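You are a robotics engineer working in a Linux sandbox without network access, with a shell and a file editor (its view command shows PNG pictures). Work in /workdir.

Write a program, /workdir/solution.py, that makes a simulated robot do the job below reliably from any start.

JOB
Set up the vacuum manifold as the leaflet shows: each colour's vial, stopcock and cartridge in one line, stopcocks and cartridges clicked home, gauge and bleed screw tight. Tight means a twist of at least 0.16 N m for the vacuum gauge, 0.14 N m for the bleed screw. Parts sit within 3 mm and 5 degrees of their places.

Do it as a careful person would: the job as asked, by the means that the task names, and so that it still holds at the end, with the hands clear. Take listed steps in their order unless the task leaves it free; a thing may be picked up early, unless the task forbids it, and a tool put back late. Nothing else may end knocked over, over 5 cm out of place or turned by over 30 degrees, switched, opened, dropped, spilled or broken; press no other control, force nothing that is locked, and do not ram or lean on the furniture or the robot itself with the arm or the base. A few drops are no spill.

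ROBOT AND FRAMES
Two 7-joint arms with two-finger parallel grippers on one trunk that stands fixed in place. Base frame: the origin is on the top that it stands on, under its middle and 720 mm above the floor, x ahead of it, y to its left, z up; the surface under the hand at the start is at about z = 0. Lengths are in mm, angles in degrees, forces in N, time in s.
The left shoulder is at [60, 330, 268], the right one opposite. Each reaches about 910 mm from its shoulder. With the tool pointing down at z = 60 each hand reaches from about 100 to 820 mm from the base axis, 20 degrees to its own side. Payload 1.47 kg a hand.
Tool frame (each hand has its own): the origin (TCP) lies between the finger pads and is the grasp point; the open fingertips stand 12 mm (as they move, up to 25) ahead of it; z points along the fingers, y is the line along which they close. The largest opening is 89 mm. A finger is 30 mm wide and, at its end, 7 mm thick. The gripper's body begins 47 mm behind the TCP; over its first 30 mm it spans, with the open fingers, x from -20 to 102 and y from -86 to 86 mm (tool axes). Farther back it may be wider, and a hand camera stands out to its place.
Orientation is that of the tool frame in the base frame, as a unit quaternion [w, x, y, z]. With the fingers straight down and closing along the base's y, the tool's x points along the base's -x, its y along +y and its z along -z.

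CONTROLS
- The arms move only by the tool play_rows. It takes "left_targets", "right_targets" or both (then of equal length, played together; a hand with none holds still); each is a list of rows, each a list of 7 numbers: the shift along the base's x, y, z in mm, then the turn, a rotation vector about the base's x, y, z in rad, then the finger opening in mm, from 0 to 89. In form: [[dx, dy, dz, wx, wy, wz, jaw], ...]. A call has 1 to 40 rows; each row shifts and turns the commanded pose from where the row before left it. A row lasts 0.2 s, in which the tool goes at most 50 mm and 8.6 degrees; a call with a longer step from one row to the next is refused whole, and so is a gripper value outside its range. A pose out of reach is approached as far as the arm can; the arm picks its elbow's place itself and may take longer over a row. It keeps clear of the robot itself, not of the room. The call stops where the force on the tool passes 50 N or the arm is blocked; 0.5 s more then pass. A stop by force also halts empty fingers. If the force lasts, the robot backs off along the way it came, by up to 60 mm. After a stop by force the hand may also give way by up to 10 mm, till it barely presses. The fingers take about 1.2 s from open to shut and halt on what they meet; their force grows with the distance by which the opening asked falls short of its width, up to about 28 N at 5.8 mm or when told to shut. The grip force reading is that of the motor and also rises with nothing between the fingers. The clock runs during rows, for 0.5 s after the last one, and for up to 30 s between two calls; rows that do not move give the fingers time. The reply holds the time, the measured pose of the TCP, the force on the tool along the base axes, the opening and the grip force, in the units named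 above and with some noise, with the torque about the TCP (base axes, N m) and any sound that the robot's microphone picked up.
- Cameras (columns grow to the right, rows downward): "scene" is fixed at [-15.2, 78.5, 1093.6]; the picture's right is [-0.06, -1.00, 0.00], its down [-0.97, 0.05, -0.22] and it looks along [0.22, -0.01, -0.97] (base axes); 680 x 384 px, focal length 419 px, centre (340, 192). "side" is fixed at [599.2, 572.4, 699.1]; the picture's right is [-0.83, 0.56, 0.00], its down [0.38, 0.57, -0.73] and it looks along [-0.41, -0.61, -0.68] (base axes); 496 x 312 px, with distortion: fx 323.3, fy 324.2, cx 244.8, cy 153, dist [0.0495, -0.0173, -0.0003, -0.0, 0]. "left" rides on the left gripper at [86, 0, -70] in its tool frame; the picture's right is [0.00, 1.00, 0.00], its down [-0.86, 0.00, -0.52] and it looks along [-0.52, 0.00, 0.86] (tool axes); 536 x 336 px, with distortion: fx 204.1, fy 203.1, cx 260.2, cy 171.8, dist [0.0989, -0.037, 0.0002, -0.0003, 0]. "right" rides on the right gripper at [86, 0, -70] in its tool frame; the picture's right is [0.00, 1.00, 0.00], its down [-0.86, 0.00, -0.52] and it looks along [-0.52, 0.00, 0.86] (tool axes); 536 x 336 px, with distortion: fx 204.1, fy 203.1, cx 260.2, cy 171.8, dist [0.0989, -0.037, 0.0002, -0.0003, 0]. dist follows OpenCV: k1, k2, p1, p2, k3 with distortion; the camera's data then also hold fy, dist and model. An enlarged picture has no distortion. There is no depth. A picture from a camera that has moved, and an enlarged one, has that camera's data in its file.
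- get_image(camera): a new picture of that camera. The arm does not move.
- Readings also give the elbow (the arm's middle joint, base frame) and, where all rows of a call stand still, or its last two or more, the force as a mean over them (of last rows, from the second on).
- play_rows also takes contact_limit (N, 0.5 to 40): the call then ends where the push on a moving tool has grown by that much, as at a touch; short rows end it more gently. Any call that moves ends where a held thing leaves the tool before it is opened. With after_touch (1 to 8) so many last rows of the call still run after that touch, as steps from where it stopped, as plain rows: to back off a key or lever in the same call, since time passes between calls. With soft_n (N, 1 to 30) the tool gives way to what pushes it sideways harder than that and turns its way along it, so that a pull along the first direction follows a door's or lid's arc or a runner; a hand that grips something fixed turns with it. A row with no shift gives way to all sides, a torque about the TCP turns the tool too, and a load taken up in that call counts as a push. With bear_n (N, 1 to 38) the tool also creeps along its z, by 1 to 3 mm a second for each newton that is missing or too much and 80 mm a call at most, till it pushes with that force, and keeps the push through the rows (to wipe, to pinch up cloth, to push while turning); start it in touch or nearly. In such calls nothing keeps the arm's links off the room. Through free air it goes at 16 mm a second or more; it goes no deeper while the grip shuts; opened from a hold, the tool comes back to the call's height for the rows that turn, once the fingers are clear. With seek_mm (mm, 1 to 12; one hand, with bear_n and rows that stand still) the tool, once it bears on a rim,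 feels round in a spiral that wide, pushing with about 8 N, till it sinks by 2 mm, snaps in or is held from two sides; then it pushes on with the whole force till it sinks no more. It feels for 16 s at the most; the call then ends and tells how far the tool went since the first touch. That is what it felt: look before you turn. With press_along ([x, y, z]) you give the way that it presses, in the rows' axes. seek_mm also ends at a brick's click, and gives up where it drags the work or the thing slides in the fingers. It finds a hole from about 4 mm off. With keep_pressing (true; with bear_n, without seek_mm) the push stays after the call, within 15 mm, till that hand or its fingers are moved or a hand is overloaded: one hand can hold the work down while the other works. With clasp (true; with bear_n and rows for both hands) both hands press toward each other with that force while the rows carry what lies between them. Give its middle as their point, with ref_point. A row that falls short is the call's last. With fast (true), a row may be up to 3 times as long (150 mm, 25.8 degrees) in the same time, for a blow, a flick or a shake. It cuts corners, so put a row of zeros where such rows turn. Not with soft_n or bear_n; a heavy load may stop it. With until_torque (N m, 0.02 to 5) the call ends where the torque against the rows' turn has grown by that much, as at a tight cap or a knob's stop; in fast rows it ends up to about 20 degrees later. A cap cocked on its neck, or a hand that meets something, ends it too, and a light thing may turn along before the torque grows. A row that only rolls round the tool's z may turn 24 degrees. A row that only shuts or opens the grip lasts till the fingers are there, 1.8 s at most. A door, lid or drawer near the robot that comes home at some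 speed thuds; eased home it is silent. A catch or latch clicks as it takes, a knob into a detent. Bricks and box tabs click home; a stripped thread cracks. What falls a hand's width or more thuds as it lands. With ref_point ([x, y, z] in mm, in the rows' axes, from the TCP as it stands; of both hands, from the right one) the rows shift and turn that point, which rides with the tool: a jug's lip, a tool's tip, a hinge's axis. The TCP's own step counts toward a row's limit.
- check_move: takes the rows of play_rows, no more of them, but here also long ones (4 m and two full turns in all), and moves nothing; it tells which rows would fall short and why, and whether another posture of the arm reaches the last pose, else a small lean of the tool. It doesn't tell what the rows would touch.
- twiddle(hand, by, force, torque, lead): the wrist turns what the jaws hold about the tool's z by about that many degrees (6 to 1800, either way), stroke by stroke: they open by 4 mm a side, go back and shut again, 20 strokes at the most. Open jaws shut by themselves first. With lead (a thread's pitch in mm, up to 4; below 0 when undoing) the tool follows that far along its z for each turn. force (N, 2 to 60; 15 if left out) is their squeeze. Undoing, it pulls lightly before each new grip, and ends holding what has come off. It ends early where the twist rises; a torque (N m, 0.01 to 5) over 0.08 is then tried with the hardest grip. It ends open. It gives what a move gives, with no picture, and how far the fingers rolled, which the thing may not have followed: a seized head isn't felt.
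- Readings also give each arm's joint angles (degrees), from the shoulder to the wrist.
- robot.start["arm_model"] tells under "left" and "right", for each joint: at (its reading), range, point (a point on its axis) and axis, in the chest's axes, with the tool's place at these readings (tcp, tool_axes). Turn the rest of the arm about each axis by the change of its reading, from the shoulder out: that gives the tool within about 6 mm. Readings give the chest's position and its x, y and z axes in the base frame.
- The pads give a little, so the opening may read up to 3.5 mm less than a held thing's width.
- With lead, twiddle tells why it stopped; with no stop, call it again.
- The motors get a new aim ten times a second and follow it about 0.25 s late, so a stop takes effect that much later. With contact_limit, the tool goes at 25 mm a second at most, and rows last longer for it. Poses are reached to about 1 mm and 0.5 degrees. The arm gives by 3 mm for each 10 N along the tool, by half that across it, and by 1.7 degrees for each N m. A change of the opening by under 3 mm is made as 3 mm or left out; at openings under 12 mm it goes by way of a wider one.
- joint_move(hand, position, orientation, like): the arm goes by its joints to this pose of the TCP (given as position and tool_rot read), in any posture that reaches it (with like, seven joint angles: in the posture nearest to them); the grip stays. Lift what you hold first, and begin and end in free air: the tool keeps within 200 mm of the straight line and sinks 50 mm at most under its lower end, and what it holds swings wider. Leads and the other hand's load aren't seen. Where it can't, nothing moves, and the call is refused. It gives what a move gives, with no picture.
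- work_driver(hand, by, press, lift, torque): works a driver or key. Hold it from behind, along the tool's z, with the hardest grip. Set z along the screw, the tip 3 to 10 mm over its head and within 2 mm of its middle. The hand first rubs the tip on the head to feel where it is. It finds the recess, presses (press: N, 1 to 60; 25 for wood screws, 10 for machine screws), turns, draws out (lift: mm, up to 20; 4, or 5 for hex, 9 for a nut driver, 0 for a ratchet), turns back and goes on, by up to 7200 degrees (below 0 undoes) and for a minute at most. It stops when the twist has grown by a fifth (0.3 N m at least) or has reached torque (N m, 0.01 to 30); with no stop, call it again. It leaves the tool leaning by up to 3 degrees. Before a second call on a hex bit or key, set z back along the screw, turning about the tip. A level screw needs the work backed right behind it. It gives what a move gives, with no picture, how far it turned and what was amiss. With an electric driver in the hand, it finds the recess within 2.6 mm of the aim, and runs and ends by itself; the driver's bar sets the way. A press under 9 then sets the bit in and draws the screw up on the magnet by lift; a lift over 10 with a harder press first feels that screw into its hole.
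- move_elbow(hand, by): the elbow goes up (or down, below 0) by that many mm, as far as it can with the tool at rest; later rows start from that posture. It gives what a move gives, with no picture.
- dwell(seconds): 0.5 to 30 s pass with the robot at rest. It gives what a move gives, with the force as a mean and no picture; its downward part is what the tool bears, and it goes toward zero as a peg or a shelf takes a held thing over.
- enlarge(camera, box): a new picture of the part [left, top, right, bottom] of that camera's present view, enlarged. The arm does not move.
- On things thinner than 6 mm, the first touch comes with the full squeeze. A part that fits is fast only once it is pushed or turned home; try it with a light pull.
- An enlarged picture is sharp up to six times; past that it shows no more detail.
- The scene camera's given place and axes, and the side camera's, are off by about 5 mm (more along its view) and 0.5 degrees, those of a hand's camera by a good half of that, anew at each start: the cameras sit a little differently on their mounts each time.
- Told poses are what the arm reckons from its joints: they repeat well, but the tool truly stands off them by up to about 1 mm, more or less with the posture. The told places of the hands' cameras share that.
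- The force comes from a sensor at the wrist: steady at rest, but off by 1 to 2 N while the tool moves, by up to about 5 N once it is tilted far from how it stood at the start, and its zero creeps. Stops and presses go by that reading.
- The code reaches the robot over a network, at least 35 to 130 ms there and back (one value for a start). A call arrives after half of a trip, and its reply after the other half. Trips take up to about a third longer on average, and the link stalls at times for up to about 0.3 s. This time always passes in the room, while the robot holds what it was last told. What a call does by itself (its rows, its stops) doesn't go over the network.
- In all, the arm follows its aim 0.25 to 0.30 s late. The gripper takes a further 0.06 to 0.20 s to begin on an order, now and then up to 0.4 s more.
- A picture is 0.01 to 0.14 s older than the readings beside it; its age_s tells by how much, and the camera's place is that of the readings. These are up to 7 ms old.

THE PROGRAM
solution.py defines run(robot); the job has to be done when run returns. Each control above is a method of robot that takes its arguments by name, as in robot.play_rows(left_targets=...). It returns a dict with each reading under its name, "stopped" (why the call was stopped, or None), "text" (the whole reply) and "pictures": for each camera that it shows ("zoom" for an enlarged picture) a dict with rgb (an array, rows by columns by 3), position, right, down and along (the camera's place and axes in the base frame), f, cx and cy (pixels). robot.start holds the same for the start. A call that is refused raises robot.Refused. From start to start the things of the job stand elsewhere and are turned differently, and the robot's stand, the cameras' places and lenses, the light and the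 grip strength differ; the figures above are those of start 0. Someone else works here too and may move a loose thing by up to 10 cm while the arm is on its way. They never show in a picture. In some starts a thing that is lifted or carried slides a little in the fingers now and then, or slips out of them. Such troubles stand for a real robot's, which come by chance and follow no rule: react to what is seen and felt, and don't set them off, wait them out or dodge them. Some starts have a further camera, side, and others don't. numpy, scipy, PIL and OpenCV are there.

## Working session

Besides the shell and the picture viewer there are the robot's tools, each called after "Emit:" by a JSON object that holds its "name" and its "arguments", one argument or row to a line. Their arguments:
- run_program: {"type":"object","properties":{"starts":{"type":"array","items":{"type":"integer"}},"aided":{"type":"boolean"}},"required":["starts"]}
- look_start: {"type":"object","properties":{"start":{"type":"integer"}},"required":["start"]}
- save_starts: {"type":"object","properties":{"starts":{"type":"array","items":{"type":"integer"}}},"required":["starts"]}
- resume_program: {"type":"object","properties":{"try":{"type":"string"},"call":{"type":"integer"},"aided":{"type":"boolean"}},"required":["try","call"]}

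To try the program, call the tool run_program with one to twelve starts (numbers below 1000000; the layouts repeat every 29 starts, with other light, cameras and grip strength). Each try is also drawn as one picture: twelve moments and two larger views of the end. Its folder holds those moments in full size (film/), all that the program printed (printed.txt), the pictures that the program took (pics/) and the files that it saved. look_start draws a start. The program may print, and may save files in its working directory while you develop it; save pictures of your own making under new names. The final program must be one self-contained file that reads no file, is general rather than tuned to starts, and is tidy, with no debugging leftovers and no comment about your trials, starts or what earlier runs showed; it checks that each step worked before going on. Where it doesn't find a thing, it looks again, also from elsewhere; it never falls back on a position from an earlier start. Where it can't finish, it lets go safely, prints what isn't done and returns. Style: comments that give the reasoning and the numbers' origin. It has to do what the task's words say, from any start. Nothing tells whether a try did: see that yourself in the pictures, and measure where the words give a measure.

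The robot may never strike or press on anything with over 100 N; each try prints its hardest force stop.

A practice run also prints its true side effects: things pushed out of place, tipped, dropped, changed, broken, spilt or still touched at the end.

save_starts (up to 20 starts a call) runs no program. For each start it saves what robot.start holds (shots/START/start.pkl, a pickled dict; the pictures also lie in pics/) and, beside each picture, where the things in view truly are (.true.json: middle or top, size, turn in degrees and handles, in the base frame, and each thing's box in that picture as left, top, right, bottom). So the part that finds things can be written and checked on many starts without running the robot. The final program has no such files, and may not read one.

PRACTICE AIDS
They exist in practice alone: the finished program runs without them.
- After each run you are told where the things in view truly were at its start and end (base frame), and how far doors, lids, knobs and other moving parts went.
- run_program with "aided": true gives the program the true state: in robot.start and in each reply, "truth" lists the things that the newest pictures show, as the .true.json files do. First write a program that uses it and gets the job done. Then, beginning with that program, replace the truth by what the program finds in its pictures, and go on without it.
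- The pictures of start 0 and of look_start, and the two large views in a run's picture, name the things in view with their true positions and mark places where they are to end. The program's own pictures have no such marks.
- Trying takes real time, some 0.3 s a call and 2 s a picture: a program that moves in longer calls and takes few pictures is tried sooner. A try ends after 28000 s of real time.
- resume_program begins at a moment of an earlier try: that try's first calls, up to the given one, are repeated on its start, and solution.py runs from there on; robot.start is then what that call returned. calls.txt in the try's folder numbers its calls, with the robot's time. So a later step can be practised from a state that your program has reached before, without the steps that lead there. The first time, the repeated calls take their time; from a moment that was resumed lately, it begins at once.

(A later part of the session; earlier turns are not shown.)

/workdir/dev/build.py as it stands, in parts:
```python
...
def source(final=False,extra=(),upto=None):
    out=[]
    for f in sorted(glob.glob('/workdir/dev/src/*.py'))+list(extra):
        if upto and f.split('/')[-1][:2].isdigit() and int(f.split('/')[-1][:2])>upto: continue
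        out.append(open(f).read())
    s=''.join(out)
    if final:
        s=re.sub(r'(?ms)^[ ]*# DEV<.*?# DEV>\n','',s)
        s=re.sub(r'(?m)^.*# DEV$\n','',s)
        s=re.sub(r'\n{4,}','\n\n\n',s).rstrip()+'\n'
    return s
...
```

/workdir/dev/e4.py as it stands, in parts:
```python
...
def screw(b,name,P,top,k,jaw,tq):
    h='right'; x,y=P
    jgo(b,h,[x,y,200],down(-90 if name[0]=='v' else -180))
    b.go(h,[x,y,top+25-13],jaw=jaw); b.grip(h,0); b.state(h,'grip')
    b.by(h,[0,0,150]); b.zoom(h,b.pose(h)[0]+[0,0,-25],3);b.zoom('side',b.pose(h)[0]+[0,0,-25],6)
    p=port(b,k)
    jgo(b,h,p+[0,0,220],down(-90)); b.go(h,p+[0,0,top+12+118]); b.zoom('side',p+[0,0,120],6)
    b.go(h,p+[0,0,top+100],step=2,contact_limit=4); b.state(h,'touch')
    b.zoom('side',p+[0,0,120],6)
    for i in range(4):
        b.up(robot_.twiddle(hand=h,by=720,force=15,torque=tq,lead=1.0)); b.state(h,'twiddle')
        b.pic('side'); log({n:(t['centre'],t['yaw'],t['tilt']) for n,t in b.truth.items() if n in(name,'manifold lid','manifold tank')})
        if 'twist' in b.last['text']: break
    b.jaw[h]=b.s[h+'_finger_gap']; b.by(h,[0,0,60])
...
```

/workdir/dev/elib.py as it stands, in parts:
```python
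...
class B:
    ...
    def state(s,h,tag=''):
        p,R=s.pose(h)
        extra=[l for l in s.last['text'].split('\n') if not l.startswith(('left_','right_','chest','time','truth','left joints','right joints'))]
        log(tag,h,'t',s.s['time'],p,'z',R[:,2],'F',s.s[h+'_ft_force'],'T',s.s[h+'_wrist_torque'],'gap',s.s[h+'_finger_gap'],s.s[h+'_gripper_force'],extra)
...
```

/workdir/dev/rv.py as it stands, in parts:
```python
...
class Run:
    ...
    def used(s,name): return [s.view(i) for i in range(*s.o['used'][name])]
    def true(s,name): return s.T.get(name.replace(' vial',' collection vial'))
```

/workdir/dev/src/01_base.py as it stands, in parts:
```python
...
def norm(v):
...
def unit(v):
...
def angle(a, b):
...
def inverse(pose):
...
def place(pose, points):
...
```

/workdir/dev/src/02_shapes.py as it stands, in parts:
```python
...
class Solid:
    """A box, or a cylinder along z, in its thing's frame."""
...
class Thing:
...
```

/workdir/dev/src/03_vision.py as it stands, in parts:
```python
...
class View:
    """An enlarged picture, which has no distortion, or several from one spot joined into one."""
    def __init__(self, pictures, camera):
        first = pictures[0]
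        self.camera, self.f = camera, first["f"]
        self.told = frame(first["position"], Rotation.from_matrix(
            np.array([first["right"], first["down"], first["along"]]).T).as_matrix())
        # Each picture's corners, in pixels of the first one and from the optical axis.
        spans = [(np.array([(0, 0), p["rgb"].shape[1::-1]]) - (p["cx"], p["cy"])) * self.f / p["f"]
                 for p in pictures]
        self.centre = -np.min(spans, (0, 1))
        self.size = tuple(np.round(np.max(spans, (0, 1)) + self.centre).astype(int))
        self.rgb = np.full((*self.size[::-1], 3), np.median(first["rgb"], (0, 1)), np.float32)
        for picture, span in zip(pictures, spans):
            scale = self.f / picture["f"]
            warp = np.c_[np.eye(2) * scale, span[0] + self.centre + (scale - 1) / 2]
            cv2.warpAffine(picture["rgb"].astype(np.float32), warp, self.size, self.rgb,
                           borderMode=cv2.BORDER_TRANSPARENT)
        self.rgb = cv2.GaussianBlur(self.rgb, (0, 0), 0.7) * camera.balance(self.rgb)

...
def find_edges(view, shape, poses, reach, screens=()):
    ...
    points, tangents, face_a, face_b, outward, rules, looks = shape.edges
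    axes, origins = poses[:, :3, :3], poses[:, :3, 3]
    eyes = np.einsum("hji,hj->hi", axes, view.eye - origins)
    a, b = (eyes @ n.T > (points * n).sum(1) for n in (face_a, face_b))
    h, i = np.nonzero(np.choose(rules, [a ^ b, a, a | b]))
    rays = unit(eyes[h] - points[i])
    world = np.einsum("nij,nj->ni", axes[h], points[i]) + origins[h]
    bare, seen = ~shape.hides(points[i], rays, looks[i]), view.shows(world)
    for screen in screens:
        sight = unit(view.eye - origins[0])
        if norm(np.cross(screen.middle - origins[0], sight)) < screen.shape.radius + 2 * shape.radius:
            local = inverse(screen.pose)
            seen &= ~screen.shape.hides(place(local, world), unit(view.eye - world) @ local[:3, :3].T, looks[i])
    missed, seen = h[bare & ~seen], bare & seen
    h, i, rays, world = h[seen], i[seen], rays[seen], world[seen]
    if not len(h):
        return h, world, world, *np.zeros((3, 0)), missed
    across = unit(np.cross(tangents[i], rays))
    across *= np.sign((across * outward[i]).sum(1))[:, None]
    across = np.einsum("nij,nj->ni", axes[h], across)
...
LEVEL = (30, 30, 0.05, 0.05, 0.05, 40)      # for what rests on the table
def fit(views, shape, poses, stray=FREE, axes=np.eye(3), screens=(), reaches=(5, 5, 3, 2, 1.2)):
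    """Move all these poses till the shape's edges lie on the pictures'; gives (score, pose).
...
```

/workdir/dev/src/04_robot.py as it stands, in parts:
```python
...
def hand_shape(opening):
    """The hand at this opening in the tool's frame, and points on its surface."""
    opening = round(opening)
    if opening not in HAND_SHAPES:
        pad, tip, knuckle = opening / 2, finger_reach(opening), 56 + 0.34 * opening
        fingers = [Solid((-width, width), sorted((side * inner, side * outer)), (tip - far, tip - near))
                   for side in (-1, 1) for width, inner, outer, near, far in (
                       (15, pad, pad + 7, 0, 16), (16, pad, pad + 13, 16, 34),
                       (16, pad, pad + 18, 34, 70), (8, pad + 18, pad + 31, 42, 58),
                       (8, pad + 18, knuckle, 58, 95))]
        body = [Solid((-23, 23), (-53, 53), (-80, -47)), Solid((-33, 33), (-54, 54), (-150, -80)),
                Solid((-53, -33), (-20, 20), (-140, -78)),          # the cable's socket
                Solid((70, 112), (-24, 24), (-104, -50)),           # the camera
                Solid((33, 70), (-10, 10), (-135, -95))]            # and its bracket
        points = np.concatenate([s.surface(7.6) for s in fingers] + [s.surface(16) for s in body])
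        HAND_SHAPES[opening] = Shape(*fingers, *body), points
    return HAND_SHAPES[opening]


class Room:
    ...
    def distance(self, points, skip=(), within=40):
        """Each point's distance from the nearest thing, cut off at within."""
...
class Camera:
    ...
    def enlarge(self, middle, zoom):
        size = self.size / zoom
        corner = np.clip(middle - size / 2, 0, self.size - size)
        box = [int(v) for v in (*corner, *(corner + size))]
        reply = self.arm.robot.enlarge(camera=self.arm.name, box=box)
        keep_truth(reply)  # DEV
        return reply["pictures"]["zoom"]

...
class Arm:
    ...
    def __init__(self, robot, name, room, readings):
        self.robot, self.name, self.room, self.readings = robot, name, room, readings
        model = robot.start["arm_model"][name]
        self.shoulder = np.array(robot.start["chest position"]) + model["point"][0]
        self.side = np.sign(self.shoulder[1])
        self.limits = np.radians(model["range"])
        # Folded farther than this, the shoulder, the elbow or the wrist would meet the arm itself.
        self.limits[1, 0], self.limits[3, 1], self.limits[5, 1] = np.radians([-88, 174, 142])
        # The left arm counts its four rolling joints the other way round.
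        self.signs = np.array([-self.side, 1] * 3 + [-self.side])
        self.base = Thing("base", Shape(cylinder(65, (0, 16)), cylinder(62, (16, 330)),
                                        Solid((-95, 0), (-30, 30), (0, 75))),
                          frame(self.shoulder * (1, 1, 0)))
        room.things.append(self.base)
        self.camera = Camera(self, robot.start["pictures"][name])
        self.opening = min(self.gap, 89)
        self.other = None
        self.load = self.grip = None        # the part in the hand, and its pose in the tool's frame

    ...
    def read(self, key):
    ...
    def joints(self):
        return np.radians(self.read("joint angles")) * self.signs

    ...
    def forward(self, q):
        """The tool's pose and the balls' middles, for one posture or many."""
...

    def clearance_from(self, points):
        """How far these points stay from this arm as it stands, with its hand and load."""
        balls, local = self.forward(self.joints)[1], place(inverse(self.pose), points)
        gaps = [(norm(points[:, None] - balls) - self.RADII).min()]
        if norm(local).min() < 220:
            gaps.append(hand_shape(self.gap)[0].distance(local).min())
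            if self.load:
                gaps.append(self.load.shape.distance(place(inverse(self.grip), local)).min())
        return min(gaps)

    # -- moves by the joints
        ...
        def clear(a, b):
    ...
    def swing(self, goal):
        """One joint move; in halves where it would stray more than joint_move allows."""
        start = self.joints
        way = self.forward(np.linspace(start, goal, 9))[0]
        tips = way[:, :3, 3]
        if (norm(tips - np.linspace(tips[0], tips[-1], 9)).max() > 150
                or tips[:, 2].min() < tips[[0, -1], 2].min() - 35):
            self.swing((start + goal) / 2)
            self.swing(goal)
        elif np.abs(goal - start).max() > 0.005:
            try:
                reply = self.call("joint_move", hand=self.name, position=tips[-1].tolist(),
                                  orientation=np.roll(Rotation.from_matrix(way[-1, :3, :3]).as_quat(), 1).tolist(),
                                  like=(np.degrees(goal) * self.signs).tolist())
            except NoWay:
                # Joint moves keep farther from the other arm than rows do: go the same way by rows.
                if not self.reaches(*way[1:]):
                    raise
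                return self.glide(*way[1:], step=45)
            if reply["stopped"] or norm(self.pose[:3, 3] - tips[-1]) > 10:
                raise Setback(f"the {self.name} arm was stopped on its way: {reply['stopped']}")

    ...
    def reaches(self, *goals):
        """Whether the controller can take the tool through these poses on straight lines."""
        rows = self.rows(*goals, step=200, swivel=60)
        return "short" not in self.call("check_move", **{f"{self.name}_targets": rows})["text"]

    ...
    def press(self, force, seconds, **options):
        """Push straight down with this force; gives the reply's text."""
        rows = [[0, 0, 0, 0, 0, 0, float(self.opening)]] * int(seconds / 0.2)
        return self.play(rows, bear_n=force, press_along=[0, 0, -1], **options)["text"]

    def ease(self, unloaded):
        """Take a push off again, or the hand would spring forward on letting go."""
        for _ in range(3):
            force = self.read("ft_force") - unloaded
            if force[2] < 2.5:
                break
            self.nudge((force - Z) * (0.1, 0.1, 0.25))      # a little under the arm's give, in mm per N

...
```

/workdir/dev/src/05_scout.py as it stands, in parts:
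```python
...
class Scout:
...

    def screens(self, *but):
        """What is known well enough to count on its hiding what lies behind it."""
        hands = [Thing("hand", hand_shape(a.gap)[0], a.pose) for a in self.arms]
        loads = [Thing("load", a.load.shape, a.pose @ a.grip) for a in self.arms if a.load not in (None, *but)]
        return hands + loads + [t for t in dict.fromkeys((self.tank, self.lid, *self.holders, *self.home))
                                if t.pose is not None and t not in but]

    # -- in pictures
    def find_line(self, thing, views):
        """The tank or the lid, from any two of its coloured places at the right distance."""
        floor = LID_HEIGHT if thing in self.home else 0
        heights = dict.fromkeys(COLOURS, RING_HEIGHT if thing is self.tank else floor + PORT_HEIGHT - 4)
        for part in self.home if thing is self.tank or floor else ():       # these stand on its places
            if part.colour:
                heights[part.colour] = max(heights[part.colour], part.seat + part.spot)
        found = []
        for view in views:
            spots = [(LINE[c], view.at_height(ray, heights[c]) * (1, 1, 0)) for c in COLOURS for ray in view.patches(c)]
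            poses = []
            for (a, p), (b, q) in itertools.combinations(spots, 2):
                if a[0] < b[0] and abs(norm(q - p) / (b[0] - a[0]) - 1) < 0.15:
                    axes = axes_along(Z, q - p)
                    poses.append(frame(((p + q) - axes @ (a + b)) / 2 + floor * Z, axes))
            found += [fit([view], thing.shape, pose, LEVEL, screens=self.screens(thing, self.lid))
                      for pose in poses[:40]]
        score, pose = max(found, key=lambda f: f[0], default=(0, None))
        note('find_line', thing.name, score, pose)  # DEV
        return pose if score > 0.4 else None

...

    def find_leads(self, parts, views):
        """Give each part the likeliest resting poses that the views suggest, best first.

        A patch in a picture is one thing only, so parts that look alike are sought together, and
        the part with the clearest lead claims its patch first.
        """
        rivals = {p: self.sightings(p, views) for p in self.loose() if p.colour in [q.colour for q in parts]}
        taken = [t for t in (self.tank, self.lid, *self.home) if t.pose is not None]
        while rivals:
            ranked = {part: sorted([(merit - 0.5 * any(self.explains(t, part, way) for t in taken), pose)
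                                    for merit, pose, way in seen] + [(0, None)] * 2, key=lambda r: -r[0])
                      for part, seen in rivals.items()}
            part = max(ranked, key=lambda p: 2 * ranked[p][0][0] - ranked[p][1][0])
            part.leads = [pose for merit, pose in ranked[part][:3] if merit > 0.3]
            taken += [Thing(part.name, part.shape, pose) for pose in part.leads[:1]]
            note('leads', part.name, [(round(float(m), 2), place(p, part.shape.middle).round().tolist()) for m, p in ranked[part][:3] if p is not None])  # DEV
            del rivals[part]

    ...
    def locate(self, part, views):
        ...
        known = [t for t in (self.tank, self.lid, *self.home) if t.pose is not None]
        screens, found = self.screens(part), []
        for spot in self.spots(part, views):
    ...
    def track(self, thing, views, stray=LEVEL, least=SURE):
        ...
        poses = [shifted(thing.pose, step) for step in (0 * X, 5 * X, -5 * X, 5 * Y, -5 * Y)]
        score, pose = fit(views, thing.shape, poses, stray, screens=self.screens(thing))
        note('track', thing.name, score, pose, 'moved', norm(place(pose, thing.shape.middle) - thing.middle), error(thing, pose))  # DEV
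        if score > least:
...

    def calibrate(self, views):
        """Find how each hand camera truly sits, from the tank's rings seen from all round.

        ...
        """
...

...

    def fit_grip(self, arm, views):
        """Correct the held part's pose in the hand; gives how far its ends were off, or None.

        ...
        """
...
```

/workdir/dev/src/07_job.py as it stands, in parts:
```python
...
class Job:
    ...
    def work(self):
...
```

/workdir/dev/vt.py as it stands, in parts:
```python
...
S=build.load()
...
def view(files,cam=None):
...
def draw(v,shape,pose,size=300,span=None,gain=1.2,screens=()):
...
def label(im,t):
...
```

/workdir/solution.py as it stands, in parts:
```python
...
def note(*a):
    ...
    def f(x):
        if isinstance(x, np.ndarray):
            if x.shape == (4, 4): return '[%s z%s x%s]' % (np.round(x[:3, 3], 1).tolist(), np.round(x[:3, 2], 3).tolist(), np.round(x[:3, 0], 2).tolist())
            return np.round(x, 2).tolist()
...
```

```bash
cd /workdir && grep -n -A75 "PICK blue vial" runs/016_start0/log.txt | awk '/SET |ASIDE/{f=1} 1' | grep -n "" | cut -c1-260 | awk 'NR>0' | grep -B22 -A50 -m1 "SET blue"
```

```text
301:472-locate blue vial 0.47 [[285.2, 251.5, 49.5] z[0.324, 0.927, 0.188] x[-0.94, 0.33, 0.01]] 0.43 [[304.0, 304.4, 5.0] z[-0.0, 0.0, 1.0] x[0.78, 0.62, 0.0]]
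302:473-leads blue cartridge [(0.69, [106.0, -155.0, 9.0]), (0.34, [302.0, 302.0, 61.0]), (0.29, [293.0, 305.0, 36.0])]
303:474-leads blue vial [(0.64, [303.0, 301.0, 42.0]), (0.46, [314.0, 298.0, 67.0]), (0.4, [138.0, -92.0, 42.0])]
304:475-leads blue stopcock [(0.14, [77.0, -165.0, 6.0])]
305:476-   . 646.5 l joint {'dq': 1.5} [378.3, 190.1, 231.3] F [0.0, -0.4, 0.1] gap 30.4 
306:477-   . 648.0 l joint {'dq': 0.5} [339.4, 342.1, 216.7] F [-0.3, -0.3, 0.5] gap 30.0 
307:478-locate blue vial 0.48 [[296.1, 301.9, 111.5] z[0.102, -0.001, -0.995] x[0.96, -0.28, 0.1]] 0.55 [[304.0, 301.0, 5.0] z[-0.0, 0.0, 1.0] x[0.99, 0.13, 0.0]]
308:479-locate yellow vial 0.57 [[289.6, 286.3, 100.2] z[-0.516, 0.059, -0.855] x[-0.06, -1.0, -0.03]] 0.48 [[259.5, 290.0, 5.0] z[-0.0, 0.0, 1.0] x[1.0, 0.02, 0.0]]
309:480-track vial holder 0.39 [[326.9, 306.4, -0.0] z[-0.0, -0.0, 1.0] x[-0.97, -0.24, -0.0]] moved 0.17 pic 133 err [1.9, -0.6, -0.5] tilt 0/0 yaw -76.0
310:481:PICK blue vial right set in cost 1.8 tool [[304.0, 301.0, 88.1] z[0.0, -0.0, -1.0] x[0.8, 0.6, -0.0]] w 16.6 30.6 grip [[0.0, -0.0, 83.1] z[-0.0, -0.0, -1.0] x[0.87, 0.5, -0.0]] pic 133 err [1.0, 0.0, 0.0] tilt 0/0 yaw -76.0
311:482-   . 656.9 r play_  [230.0, -710.3, 399.9] F [-0.2, -1.2, -0.1] gap 30.8 
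312:483-   . 658.9 l joint {'dq': 1.3} [229.0, 710.9, 399.9] F [-0.1, -0.3, 0.5] gap 30.0 
313:484-   . 661.0 r joint {'dq': 1.3} [221.3, -690.4, 459.4] F [-0.5, -0.8, -0.3] gap 30.8 
314:485-   . 663.1 r joint {'dq': 5.8} [507.3, -313.9, 441.1] F [-0.6, -0.8, 0.2] gap 30.8 
315:486-   . 665.1 r joint {'dq': 3.5} [238.5, 135.7, 413.4] F [-0.7, -1.0, 0.1] gap 30.8 
316:487-   . 666.7 r joint {'dq': 1.1} [304.1, 300.4, 153.6] F [-0.9, -0.6, -0.1] gap 30.8 
317:488-   . 667.6 r play_  [303.8, 300.9, 152.6] F [-0.4, -0.8, -0.2] gap 30.8 
318:489-track blue vial 0.0 [[304.0, 301.0, 5.0] z[-0.0, 0.0, 1.0] x[0.99, 0.13, 0.0]] moved 0.0 pic 134 err [1.0, 0.0, 0.0] tilt 0/0 yaw -76.0
319:490-   . 668.6 r play_  [303.9, 301.6, 144.1] F [-0.4, -0.9, -0.1] gap 30.8 
320:491-   . 672.8 r play_ {'contact_limit': 4} [304.1, 301.0, 87.1] F [-0.4, -0.7, 0.0] gap 30.8 
321:492-   . 674.3 r play_  [304.1, 301.1, 87.3] F [-0.4, -0.5, 0.4] gap 15.6 
322:493-   . 676.5 r play_  [303.9, 301.1, 199.2] F [-0.1, -1.2, 0.0] gap 15.6 
323:494-SET blue vial right [[274.1, -3.2, 90.3] z[-0.002, 0.001, -1.0] x[-1.0, 0.0, 0.0]] cost 0.0
324:495-   . 680.5 r joint {'dq': 1.2} [273.4, -3.7, 194.5] F [-0.5, -0.9, -0.1] gap 15.6 
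325:496-   . 681.5 r play_  [274.9, -2.8, 194.4] F [-0.2, -0.8, 0.1] gap 15.6 
326:497-track tank 0.0 [[280.4, 59.8, -0.0] z[-0.0, 0.0, 1.0] x[-0.0, -1.0, 0.0]] moved 0.0 pic 135 err [0.4, -0.2, -0.0] tilt 0/0 yaw -90.0
327:498-find_line tank 0.0 [[241.8, 49.7, 0.0] z[0.0, 0.0, 1.0] x[-0.0, -1.0, 0.0]]
328:499-   . 685.3 l joint {'dq': 0.2} [430.6, 245.9, 435.0] F [-0.3, -0.3, 0.1] gap 30.0 
329:500-   . 690.8 l joint {'dq': 1.5} [270.4, 245.2, 434.7] F [-0.3, -0.5, 0.4] gap 30.4 
330:501-find_line tank 0.77 [[280.1, 58.9, -0.0] z[-0.0, 0.0, 1.0] x[-0.0, -1.0, 0.0]]
331:502-SETBACK the manifold has moved
332:503-   . 693.5 r play_  [274.9, -3.0, 194.2] F [-0.3, -1.0, 0.1] gap 15.6 
333:504-SET blue vial right [[274.0, -4.0, 90.3] z[0.002, -0.001, -1.0] x[1.0, -0.0, 0.0]] cost 0.0
334:505-   . 698.0 r joint {'dq': 4.4} [274.1, -3.8, 194.3] F [-0.4, -0.7, -0.3] gap 15.6 
335:506-   . 698.9 r play_  [274.1, -3.8, 194.3] F [-0.4, -0.6, -0.3] gap 15.6 
336:507-track tank 0.0 [[280.1, 58.9, 0.0] z[0.0, 0.0, 1.0] x[-0.0, -1.0, 0.0]] moved 0.0 pic 154 err [0.1, -1.1, 0.0] tilt 0/0 yaw -90.0
337:508-find_line tank 0.0 [[281.3, 60.7, 0.0] z[0.0, 0.0, 1.0] x[-0.0, -1.0, 0.0]]
338:509-   . 704.0 l joint {'dq': 1.3} [430.1, 243.9, 435.0] F [-0.2, -0.5, 0.3] gap 30.0 
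339:510-   . 708.8 l joint {'dq': 1.2} [270.1, 243.6, 434.9] F [-0.4, -0.3, 0.2] gap 30.0 
340:511-find_line tank 0.8 [[280.6, 59.2, -0.0] z[-0.0, -0.0, 1.0] x[-0.0, -1.0, -0.0]]
341:512-SETBACK the manifold has moved
342:513-   . 711.0 r play_  [274.1, -3.8, 194.3] F [-0.4, -0.7, -0.1] gap 15.6 
343:514-ASIDE blue vial right [[519.9, -270.2, 82.3] z[0.0, 0.0, -1.0] x[-0.71, -0.71, 0.0]]
344:515-   . 713.7 r joint {'dq': 1.2} [275.3, -4.6, 253.7] F [-0.6, -1.1, 0.0] gap 15.6 
345:516-   . 716.4 r joint {'dq': 0.5} [519.8, -270.9, 142.2] F [-0.6, -1.4, 0.0] gap 15.6 
346:517-   . 717.4 r play_  [519.7, -269.7, 142.0] F [-0.4, -1.2, 0.1] gap 15.6 
347:518-   . 722.0 r play_ {'contact_limit': 3} [520.1, -269.7, 82.2] F [-0.2, -0.9, 0.6] gap 15.6 ["stopped in row 20 (right hand): the force on the tool changed by as much as was asked; the commanded pose now lies on the row's line, as far along as "]
348:519-   . 723.2 r play_  [520.1, -269.7, 82.2] F [-0.3, -0.9, 0.2] gap 29.6 
349:520-   . 724.5 r play_  [520.3, -269.8, 124.3] F [-0.2, -0.8, 0.3] gap 29.6 
350:521-   . 726.4 l joint {'dq': 1.1} [332.3, 179.6, 232.8] F [-0.4, -0.2, 0.8] gap 30.0 
351:522-   . 728.1 l joint {'dq': 0.5} [269.2, 414.4, 233.2] F [-0.2, -0.2, 0.5] gap 30.0 
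352:523-locate yellow vial 0.62 [[258.1, 290.8, 8.3] z[0.003, -0.079, 0.997] x[1.0, -0.02, -0.0]] 0.52 [[258.3, 286.8, 5.0] z[-0.0, -0.0, 1.0] x[0.98, -0.19, 0.0]]
353:524-track vial holder 0.27 [[325.9, 305.4, -0.0] z[-0.0, -0.0, 1.0] x[-0.97, -0.24, -0.0]] moved 1.43 pic 174 err [0.9, -1.6, -0.5] tilt 0/0 yaw -76.0
354:525-PICK yellow vial right set in cost 0.3 tool [[258.3, 286.8, 88.1] z[0.0, -0.0, -1.0] x[-0.19, -0.98, 0.0]] w 16.5 30.5 grip [[-0.0, 0.0, 83.1] z[0.0, -0.0, -1.0] x[-0.0, -1.0, 0.0]] pic 174 err [0.3, -3.2, -0.0] tilt 0/0 yaw -76.0
355:526-   . 731.4 r play_  [520.4, -269.9, 123.9] F [-0.3, -0.7, -0.1] gap 29.6 
356:527-   . 733.5 l joint {'dq': 2.3} [229.4, 710.2, 399.6] F [-0.3, 0.2, -0.1] gap 30.0 
357:528-   . 736.1 r joint {'dq': 24.5} [438.8, -103.2, 161.4] F [-0.5, -0.9, 0.0] gap 29.6 
358:529-   . 738.2 r joint {'dq': 1.0} [258.3, 286.8, 152.6] F [-1.0, -0.4, 0.0] gap 29.6 
359:530-   . 739.1 r play_  [258.2, 286.5, 154.0] F [-0.5, -1.2, 0.2] gap 29.6 
360:531-track yellow vial 0.0 [[258.3, 286.8, 5.0] z[-0.0, -0.0, 1.0] x[0.98, -0.19, 0.0]] moved 0.0 pic 175 err [0.3, -3.2, -0.0] tilt 0/0 yaw -76.0
361:532-SETBACK the yellow vial isn't where it was
362:533-   . 742.6 r joint {'dq': 1.3} [258.2, 286.8, 213.8] F [-0.8, -0.5, 0.2] gap 29.6 
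363:534-   . 744.6 r joint {'dq': 0.2} [563.1, -147.1, 330.6] F [-0.6, -0.9, 0.4] gap 29.6 
364:535-   . 747.3 r joint {'dq': 0.2} [402.2, -527.6, 380.9] F [-0.3, -0.7, 0.1] gap 29.6 
365:536-   . 748.8 r joint {'dq': 0.6} [229.5, -710.5, 399.9] F [-0.1, -1.0, 0.3] gap 29.6 
366:537-   . 750.7 l joint {'dq': 1.4} [384.1, 284.6, 206.4] F [-0.3, -0.5, 0.7] gap 30.4 
367:538-   . 752.5 l joint {'dq': 0.9} [256.9, 411.7, 205.5] F [-0.2, -0.1, 1.0] gap 30.0 
368:539-locate yellow vial 0.57 [[256.0, 291.9, 116.4] z[0.054, -0.051, -0.997] x[1.0, 0.06, 0.05]] 0.61 [[259.3, 288.6, 5.0] z[0.0, -0.0, 1.0] x[0.99, 0.17, -0.0]]
369:540-track vial holder 0.47 [[326.4, 305.9, -0.0] z[-0.0, -0.0, 1.0] x[-0.97, -0.24, -0.0]] moved 0.73 pic 177 err [1.4, -1.1, -0.5] tilt 0/0 yaw -76.0
370:541-PICK yellow vial right set in cost 0.3 tool [[259.3, 288.6, 88.1] z[0.0, 0.0, -1.0] x[-0.94, 0.35, 0.0]] w 16.6 30.6 grip [[0.0, -0.0, 83.1] z[-0.0, 0.0, -1.0] x[-0.87, 0.5, 0.0]] pic 177 err [1.3, -1.4, -0.0] tilt 0/0 yaw -76.0
371:542-   . 755.4 r play_  [230.4, -709.9, 400.1] F [-0.3, -0.9, 0.3] gap 29.6 
372:543-   . 757.6 l joint {'dq': 2.7} [229.5, 710.3, 400.6] F [-0.1, -0.2, 0.1] gap 30.4 
373:544-SETBACK the right arm has no clear way
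```

```bash
cd /workdir && python - <<'E'
import re
def sub(f,a,b,n=1):
    p='dev/src/'+f; s=open(p).read()
    assert s.count(a)>=1,(f,a)
    assert n==0 or s.count(a)==n,(f,a,s.count(a))
    open(p,'w').write(s.replace(a,b))
open('dev/ed.py','w').write('''def sub(f,a,b,n=1):
    import glob
    p=glob.glob('/workdir/dev/src/'+f+'*')[0]; s=open(p).read()
    assert s.count(a)>=1,(f,a)
    assert n==0 or s.count(a)==n,(f,a,s.count(a))
    open(p,'w').write(s.replace(a,b))
''')
sub('03_vision.py','''        self.camera, self.f = camera, first["f"]
''','''        self.camera, self.f = camera, first["f"]
        self.hands = camera.arm.bodies() + camera.arm.other.bodies()     # as they stood just then
''')
sub('03_vision.py','''    for screen in screens:
        sight = unit(view.eye - origins[0])
        if norm(np.cross(screen.middle - origins[0], sight)) < screen.shape.radius + 2 * shape.radius:
''','''    for screen in (*screens, *view.hands):
        aside = norm(np.cross(screen.middle - origins[0], unit(view.eye - origins[0])))
        if screen.shape is not shape and aside < screen.shape.radius + 2 * shape.radius:
''')
sub('04_robot.py','''                Solid((70, 112), (-24, 24), (-104, -50)),           # the camera
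                Solid((33, 70), (-10, 10), (-135, -95))]            # and its bracket
''','''                Solid((70, 112), (-24, 24), (-104, -50), clear=True),       # the camera
                Solid((33, 70), (-10, 10), (-135, -95), clear=True)]        # and its bracket
''')
sub('04_robot.py','''                Solid((-53, -33), (-20, 20), (-140, -78)),          # the cable's socket
''','''                Solid((-53, -33), (-20, 20), (-140, -78)),                  # the cable's socket
''')
sub('04_robot.py','''    def clearance_from(self, points):
        """How far these points stay from this arm as it stands, with its hand and load."""
        balls, local = self.forward(self.joints)[1], place(inverse(self.pose), points)
        gaps = [(norm(points[:, None] - balls) - self.RADII).min()]
        if norm(local).min() < 220:
            gaps.append(hand_shape(self.gap)[0].distance(local).min())
            if self.load:
                gaps.append(self.load.shape.distance(place(inverse(self.grip), local)).min())
        return min(gaps)
''','''    def bodies(self):
        """The hand and what it holds, where they are now."""
        hand = Thing("hand", hand_shape(self.gap)[0], self.pose)
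        return [hand, Thing("load", self.load.shape, hand.pose @ self.grip)] if self.load else [hand]

    def clearance_from(self, points):
        """How far these points stay from this arm as it stands, with its hand and load."""
        gaps = [(norm(points[:, None] - self.forward(self.joints)[1]) - self.RADII).min()]
        if norm(points - self.read("position")).min() < 220:
            gaps += [body.distance(points).min() for body in self.bodies()]
        return min(gaps)
''')
sub('05_scout.py','''    def screens(self, *but):
        """What is known well enough to count on its hiding what lies behind it."""
        hands = [Thing("hand", hand_shape(a.gap)[0], a.pose) for a in self.arms]
        loads = [Thing("load", a.load.shape, a.pose @ a.grip) for a in self.arms if a.load not in (None, *but)]
        return hands + loads + [t for t in dict.fromkeys((self.tank, self.lid, *self.holders, *self.home))
                                if t.pose is not None and t not in but]
''','''    def screens(self):
        """What is known well enough to count on its hiding what lies behind it."""
        return [t for t in dict.fromkeys((self.tank, self.lid, *self.holders, *self.home)) if t.pose is not None]
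''')
sub('05_scout.py','''            found += [fit([view], thing.shape, pose, LEVEL, screens=self.screens(thing, self.lid))
                      for pose in poses[:40]]''','''            found += [fit([view], thing.shape, pose, LEVEL, screens=self.home) for pose in poses[:40]]''')
sub('05_scout.py','self.screens(part)','self.screens()',0)
sub('05_scout.py','self.screens(thing)','self.screens()',0)
E
cat > dev/src/09_dev.py <<'E'
# DEV<
import pickle, time, traceback
LOGFILE = None
def note(*a):
    global LOGFILE
    if LOGFILE is None: LOGFILE = open('log.txt', 'w')
    def f(x):
        if isinstance(x, np.ndarray):
            if x.shape == (4, 4): return '[%s z%s x%s]' % (np.round(x[:3, 3], 1).tolist(), np.round(x[:3, 2], 3).tolist(), np.round(x[:3, 0], 2).tolist())
            return np.round(x, 2).tolist()
        return round(float(x), 2) if isinstance(x, (float, np.floating)) else x
    print(*[f(x) for x in a], file=LOGFILE, flush=True)
def trace(arm, control, arguments, reply):
    extra = [l for l in reply['text'].split('\n') if not l.startswith(('left_', 'right_', 'chest', 'time', 'truth', 'left joints', 'right joints'))]
    if control == 'check_move':
        if 'short' in reply['text']: note('   .', arm.name, control, extra)
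        return
    opts = {k: v for k, v in arguments.items() if not k.endswith('targets') and k not in ('hand', 'position', 'orientation', 'like', 'press_along')}
    if 'like' in arguments: opts['dq'] = round(float(np.abs(arm.read('joint angles') - arguments['like']).max()), 1)
    note('   .', '%.1f' % reply.get('time', 0), '#%d' % NCALL[0], arm.name[0], control[:5], opts or '', arm.read('position'), 'F', arm.read('ft_force'), 'gap', arm.gap, [e[:260] for e in extra] or '')
TRUTH = {}
NPIC = [0]
NCALL = [0]
def keep_truth(reply):
    reply['pictures']['zoom']['index'] = NPIC[0]
    NPIC[0] += 1
    TRUTH.clear(); TRUTH.update({t['name'].replace('collection ', ''): t for t in reply.get('truth') or []})
def error(thing, pose):
    t = TRUTH.get('manifold tank' if thing.name == 'tank' else thing.name)
    if t is None or pose is None: return 'pic #%d' % NCALL[0]
    return 'pic #%d err %s tilt %.0f/%s yaw %s' % (NCALL[0], np.round(place(pose, thing.shape.middle) - t['centre'], 1).tolist(), angle(pose[:3, 2], Z), t['tilt'], t['yaw'])
def save_state(room, arms):
    pass
JOB = []
SNAPS = [0, None, 0]
def dev_pack(x):
    job = JOB[0]
    if isinstance(x, View): return ('@view', x.camera.arm.name, x.indices, x.world)
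    if isinstance(x, Arm): return ('@arm', x.name)
    if isinstance(x, Thing) and x in job.room.things: return ('@thing', job.room.things.index(x))
    if isinstance(x, (list, tuple, set)): return [dev_pack(y) for y in x]
    if isinstance(x, SimpleNamespace): return ('@ns', {k: dev_pack(v) for k, v in vars(x).items()})
    return None if callable(x) else x
def dev_arms():
    job = JOB[0]
    return dict(readings={k: v for k, v in job.arms[0].readings.items() if k.startswith(('left_', 'right_', 'time'))},
                arms=[(dev_pack(a.load), None if a.grip is None else a.grip.copy(), a.opening, a.camera.correction, a.camera.gains) for a in job.arms])
def dev_world():
    job = JOB[0]
    return dict(dev_arms(), poses=[t.pose for t in job.room.things], leads=[list(getattr(t, 'leads', [])) for t in job.room.things],
                home=dev_pack(job.scout.home), failures=dev_pack(job.planner.failures), truth=dict(TRUTH), call=NCALL[0])
def dev_wrap(cls, name, quiet=False):
    f = getattr(cls, name)
    def g(self, *a, **k):
        if not JOB or (SNAPS[2] and quiet): return f(self, *a, **k)
        if SNAPS[1] is None: SNAPS[1] = open('snaps.pkl', 'wb')
        n = SNAPS[0]; SNAPS[0] += 1
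        pickle.dump(dict(cls=cls.__name__, name=name, self=dev_pack(self) if isinstance(self, Arm) else None, args=dev_pack(a), kw={q: dev_pack(v) for q, v in k.items()}, world=dev_world()), SNAPS[1]); SNAPS[1].flush()
        t = time.process_time(); SNAPS[2] += quiet
        if not quiet: note('@%d' % n, name)
        try: return f(self, *a, **k)
        finally:
            SNAPS[2] -= quiet
            if quiet or time.process_time() - t > 3: note('@%d' % n, name, 'took %.1f' % (time.process_time() - t))
    setattr(cls, name, g)
class DevStop(Exception): pass
class DevRobot:
    def __init__(s, r): s.r = r; s.start = r.start; s.Refused = r.Refused
    def __getattr__(s, k):
        def f(**a):
            NCALL[0] += 1
            return getattr(s.r, k)(**a)
        return f
def dev_install():
    for name in ('locate', 'track', 'fit_grip', 'find_line', 'find_leads', 'calibrate'): dev_wrap(Scout, name)
    for name in ('picking', 'seating', 'meeting', 'staging'): dev_wrap(Planner, name, True)
    init, recover, travel = View.__init__, Job.recover, Arm.travel
    def new_init(self, pictures, camera):
        init(self, pictures, camera); self.indices = [p['index'] for p in pictures]; self.world = dev_arms()
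    View.__init__ = new_init
    count = [0]
    def new_recover(self):
        count[0] += 1
        if count[0] > DEV_SETBACKS: raise DevStop()
        recover(self)
    Job.recover = new_recover
    dev_wrap(Arm, 'no_route') if hasattr(Arm, 'no_route') else None
    def new_travel(self, goal):
        try: travel(self, goal)
        except NoWay as e:
            n = SNAPS[0]; SNAPS[0] += 1
            if SNAPS[1] is None: SNAPS[1] = open('snaps.pkl', 'wb')
            pickle.dump(dict(cls='Arm', name='travel', self=dev_pack(self), args=[goal], kw={}, world=dev_world()), SNAPS[1]); SNAPS[1].flush()
            note('@%d' % n, 'NOWAY', e); raise
    Arm.travel = new_travel
DEV_SETBACKS = 7
def run(robot):
    dev_install()
    JOB.append(Job(DevRobot(robot)))
    try: JOB[0].work()
    except DevStop: print('dev stop')
    except Exception:
        note(traceback.format_exc()); print(traceback.format_exc()[-700:])
    note('CPU', time.process_time())
# DEV>
E
cat > dev/snap.py <<'E'
"""R=Snaps('016_start0'); job,call,args=R.load(k) restores the world at snapshot @k with the CURRENT source."""
import sys,pickle,glob,json,numpy as np,cv2
sys.path.insert(0,'/workdir/dev')
from vt import S,draw,label,mont,geo
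from types import SimpleNamespace
def fmt(x):
    if isinstance(x,np.ndarray):
        if x.shape==(4,4): return '[%s z%s x%s]'%(np.round(x[:3,3],1).tolist(),np.round(x[:3,2],3).tolist(),np.round(x[:3,0],2).tolist())
        return np.round(x,2).tolist()
    return round(float(x),2) if isinstance(x,(float,np.floating)) else x
def loud(): S.note=lambda *a: print(*[fmt(x) for x in a])
def quiet(): S.note=lambda *a: None
loud()
class Snaps:
    def __init__(s,d):
        s.dir=glob.glob(f'/workdir/runs/{d}')[0]; s.start=int(s.dir.split('start')[-1]); s.snaps=[]
        with open(s.dir+'/snaps.pkl','rb') as f:
            while True:
                try: s.snaps.append(pickle.load(f))
                except Exception: break
        s.files=sorted(glob.glob(s.dir+'/pics/*_zoom.png'),key=lambda f:int(f.split('/')[-1].split('_')[0]))
        class R:
            start=pickle.load(open(f'/workdir/shots/{s.start%29}/start.pkl','rb'))
            class Refused(Exception): pass
        s.job=S.Job(R)
    def arms(s,w):
        s.job.arms[0].readings.update(w['readings'])
        for a,(load,grip,opening,corr,gains) in zip(s.job.arms,w['arms']):
            a.load,a.grip,a.opening=s.unpack(load),None if grip is None else grip.copy(),opening
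            a.camera.correction=corr
            if gains is not None: a.camera.gains=gains
    def unpack(s,x):
        if isinstance(x,tuple) and x and isinstance(x[0],str):
            if x[0]=='@arm': return s.job.arms[x[1]=='right']
            if x[0]=='@thing': return s.job.room.things[x[1]]
            if x[0]=='@ns': return SimpleNamespace(**{k:s.unpack(v) for k,v in x[1].items()})
            if x[0]=='@view':
                s.arms(x[3]); v=S.View([geo.load(s.files[i]) for i in x[2]],s.job.arms[x[1]=='right'].camera); v.files=[s.files[i] for i in x[2]]; return v
        if isinstance(x,list): return [s.unpack(y) for y in x]
        return x
    def load(s,k):
        sn=s.snaps[k]; w=sn['world']; job=s.job
        args=s.unpack(sn['args']); kw={q:s.unpack(v) for q,v in sn['kw'].items()}
        s.arms(w)
        for t,p,l in zip(job.room.things,w['poses'],w['leads']):
            t.pose=p
            if hasattr(t,'leads'): t.leads=list(l)
        job.scout.home.clear(); job.scout.home.update(s.unpack(w['home']))
        job.planner.failures[:]=[tuple(f) for f in s.unpack(w['failures'])]; job.planner.known.clear()
        S.TRUTH.clear(); S.TRUTH.update(w['truth']); S.NCALL[0]=w['call']
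        owner={'Scout':job.scout,'Planner':job.planner,'Arm':s.unpack(sn['self']),'Job':job}[sn['cls']]
        s.truth=w['truth']; s.name=sn['name']; s.args=args; s.kw=kw
        return getattr(owner,sn['name']),args,kw
    def redo(s,k):
        f,a,kw=s.load(k); return f(*a,**kw)
    def find(s,name): return [k for k,x in enumerate(s.snaps) if x['name']==name]
    def show(s,k,size=300):
        """pictures of a snapshot's fit, after redoing it"""
        f,a,kw=s.load(k); r=f(*a,**kw); sc=s.job.scout
        if s.name=='fit_grip': thing=a[0].load; pose=a[0].pose@a[0].grip
        else: thing=a[0]; pose=r if isinstance(r,np.ndarray) else thing.pose
        if pose is None: return [label(cv2.resize(np.clip(v.rgb,0,255).astype(np.uint8)[...,::-1],(size,size)),f'{k} none') for v in a[1]]
        return [label(draw(v,thing.shape,pose,size,screens=sc.screens(),span=max(2.6*thing.shape.radius,60) if thing.shape.radius<100 else 250),f'{s.start}@{k} {s.name} {thing.name}') for v in a[1][:4]]
def sheet(ims,cols=5,out='/workdir/view/a.png'):
    while len(ims)%cols: ims.append(np.zeros_like(ims[0]))
    cv2.imwrite(out,np.vstack([np.hstack(ims[i:i+cols]) for i in range(0,len(ims),cols)]))
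if __name__=='__main__':
    ims=[]
    for spec in sys.argv[1:]:
        d,ks=spec.split(':'); R=Snaps(d)
        for k in ks.split(','): ims+=R.show(int(k))
    sheet(ims,min(len(ims),4))
E
python - <<'E'
import sys; sys.path.insert(0,'/workdir/dev')
from ed import sub
sub('07','''            save_state(self.room, self.arms)  # DEV
''','')
sub('09','''def save_state(room, arms):
    pass
''','')
sub('09','''    dev_wrap(Arm, 'no_route') if hasattr(Arm, 'no_route') else None
''','')
E
python dev/build.py && python -c "
import sys; sys.path.insert(0,'dev'); import snap" && cat dev/geo.py | head -20
```

```text
import json, numpy as np, cv2
def load(f):
    c=json.load(open(f.replace('.png','.json')))
    for k in('position','right','down','along'): c[k]=np.array(c[k],float)
    c['bgr']=cv2.imread(f); c['rgb']=c['bgr'][...,::-1].copy(); return c
def proj(c,P):
    d=np.asarray(P,float)-c['position']; z=d@c['along']; x=d@c['right']/z; y=d@c['down']/z
    if 'dist' in c:
        k1,k2,p1,p2,k3=c['dist']; r=x*x+y*y; s=1+k1*r+k2*r*r+k3*r**3
        x,y=x*s+2*p1*x*y+p2*(r+2*x*x), y*s+p1*(r+2*y*y)+2*p2*x*y
    return np.stack([c['cx']+c['f']*x,c['cy']+c.get('fy',c['f'])*y],-1)
def ortho(c,o,ex,ey,w,h,res):
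    u,v=np.meshgrid(np.arange(-w/2,w/2,res),np.arange(-h/2,h/2,res))
    P=np.array(o,float)+u[...,None]*np.array(ex,float)+v[...,None]*np.array(ey,float)
    uv=proj(c,P).astype(np.float32)
    return cv2.remap(c['bgr'],uv[...,0]-.5,uv[...,1]-.5,cv2.INTER_CUBIC)
def grid(im,res,step=10):
    im=im.copy();h,w=im.shape[:2]
    for k in range(-40,41):
        x=int(round(w/2+k*step/res)); y=int(round(h/2+k*step/res))
```

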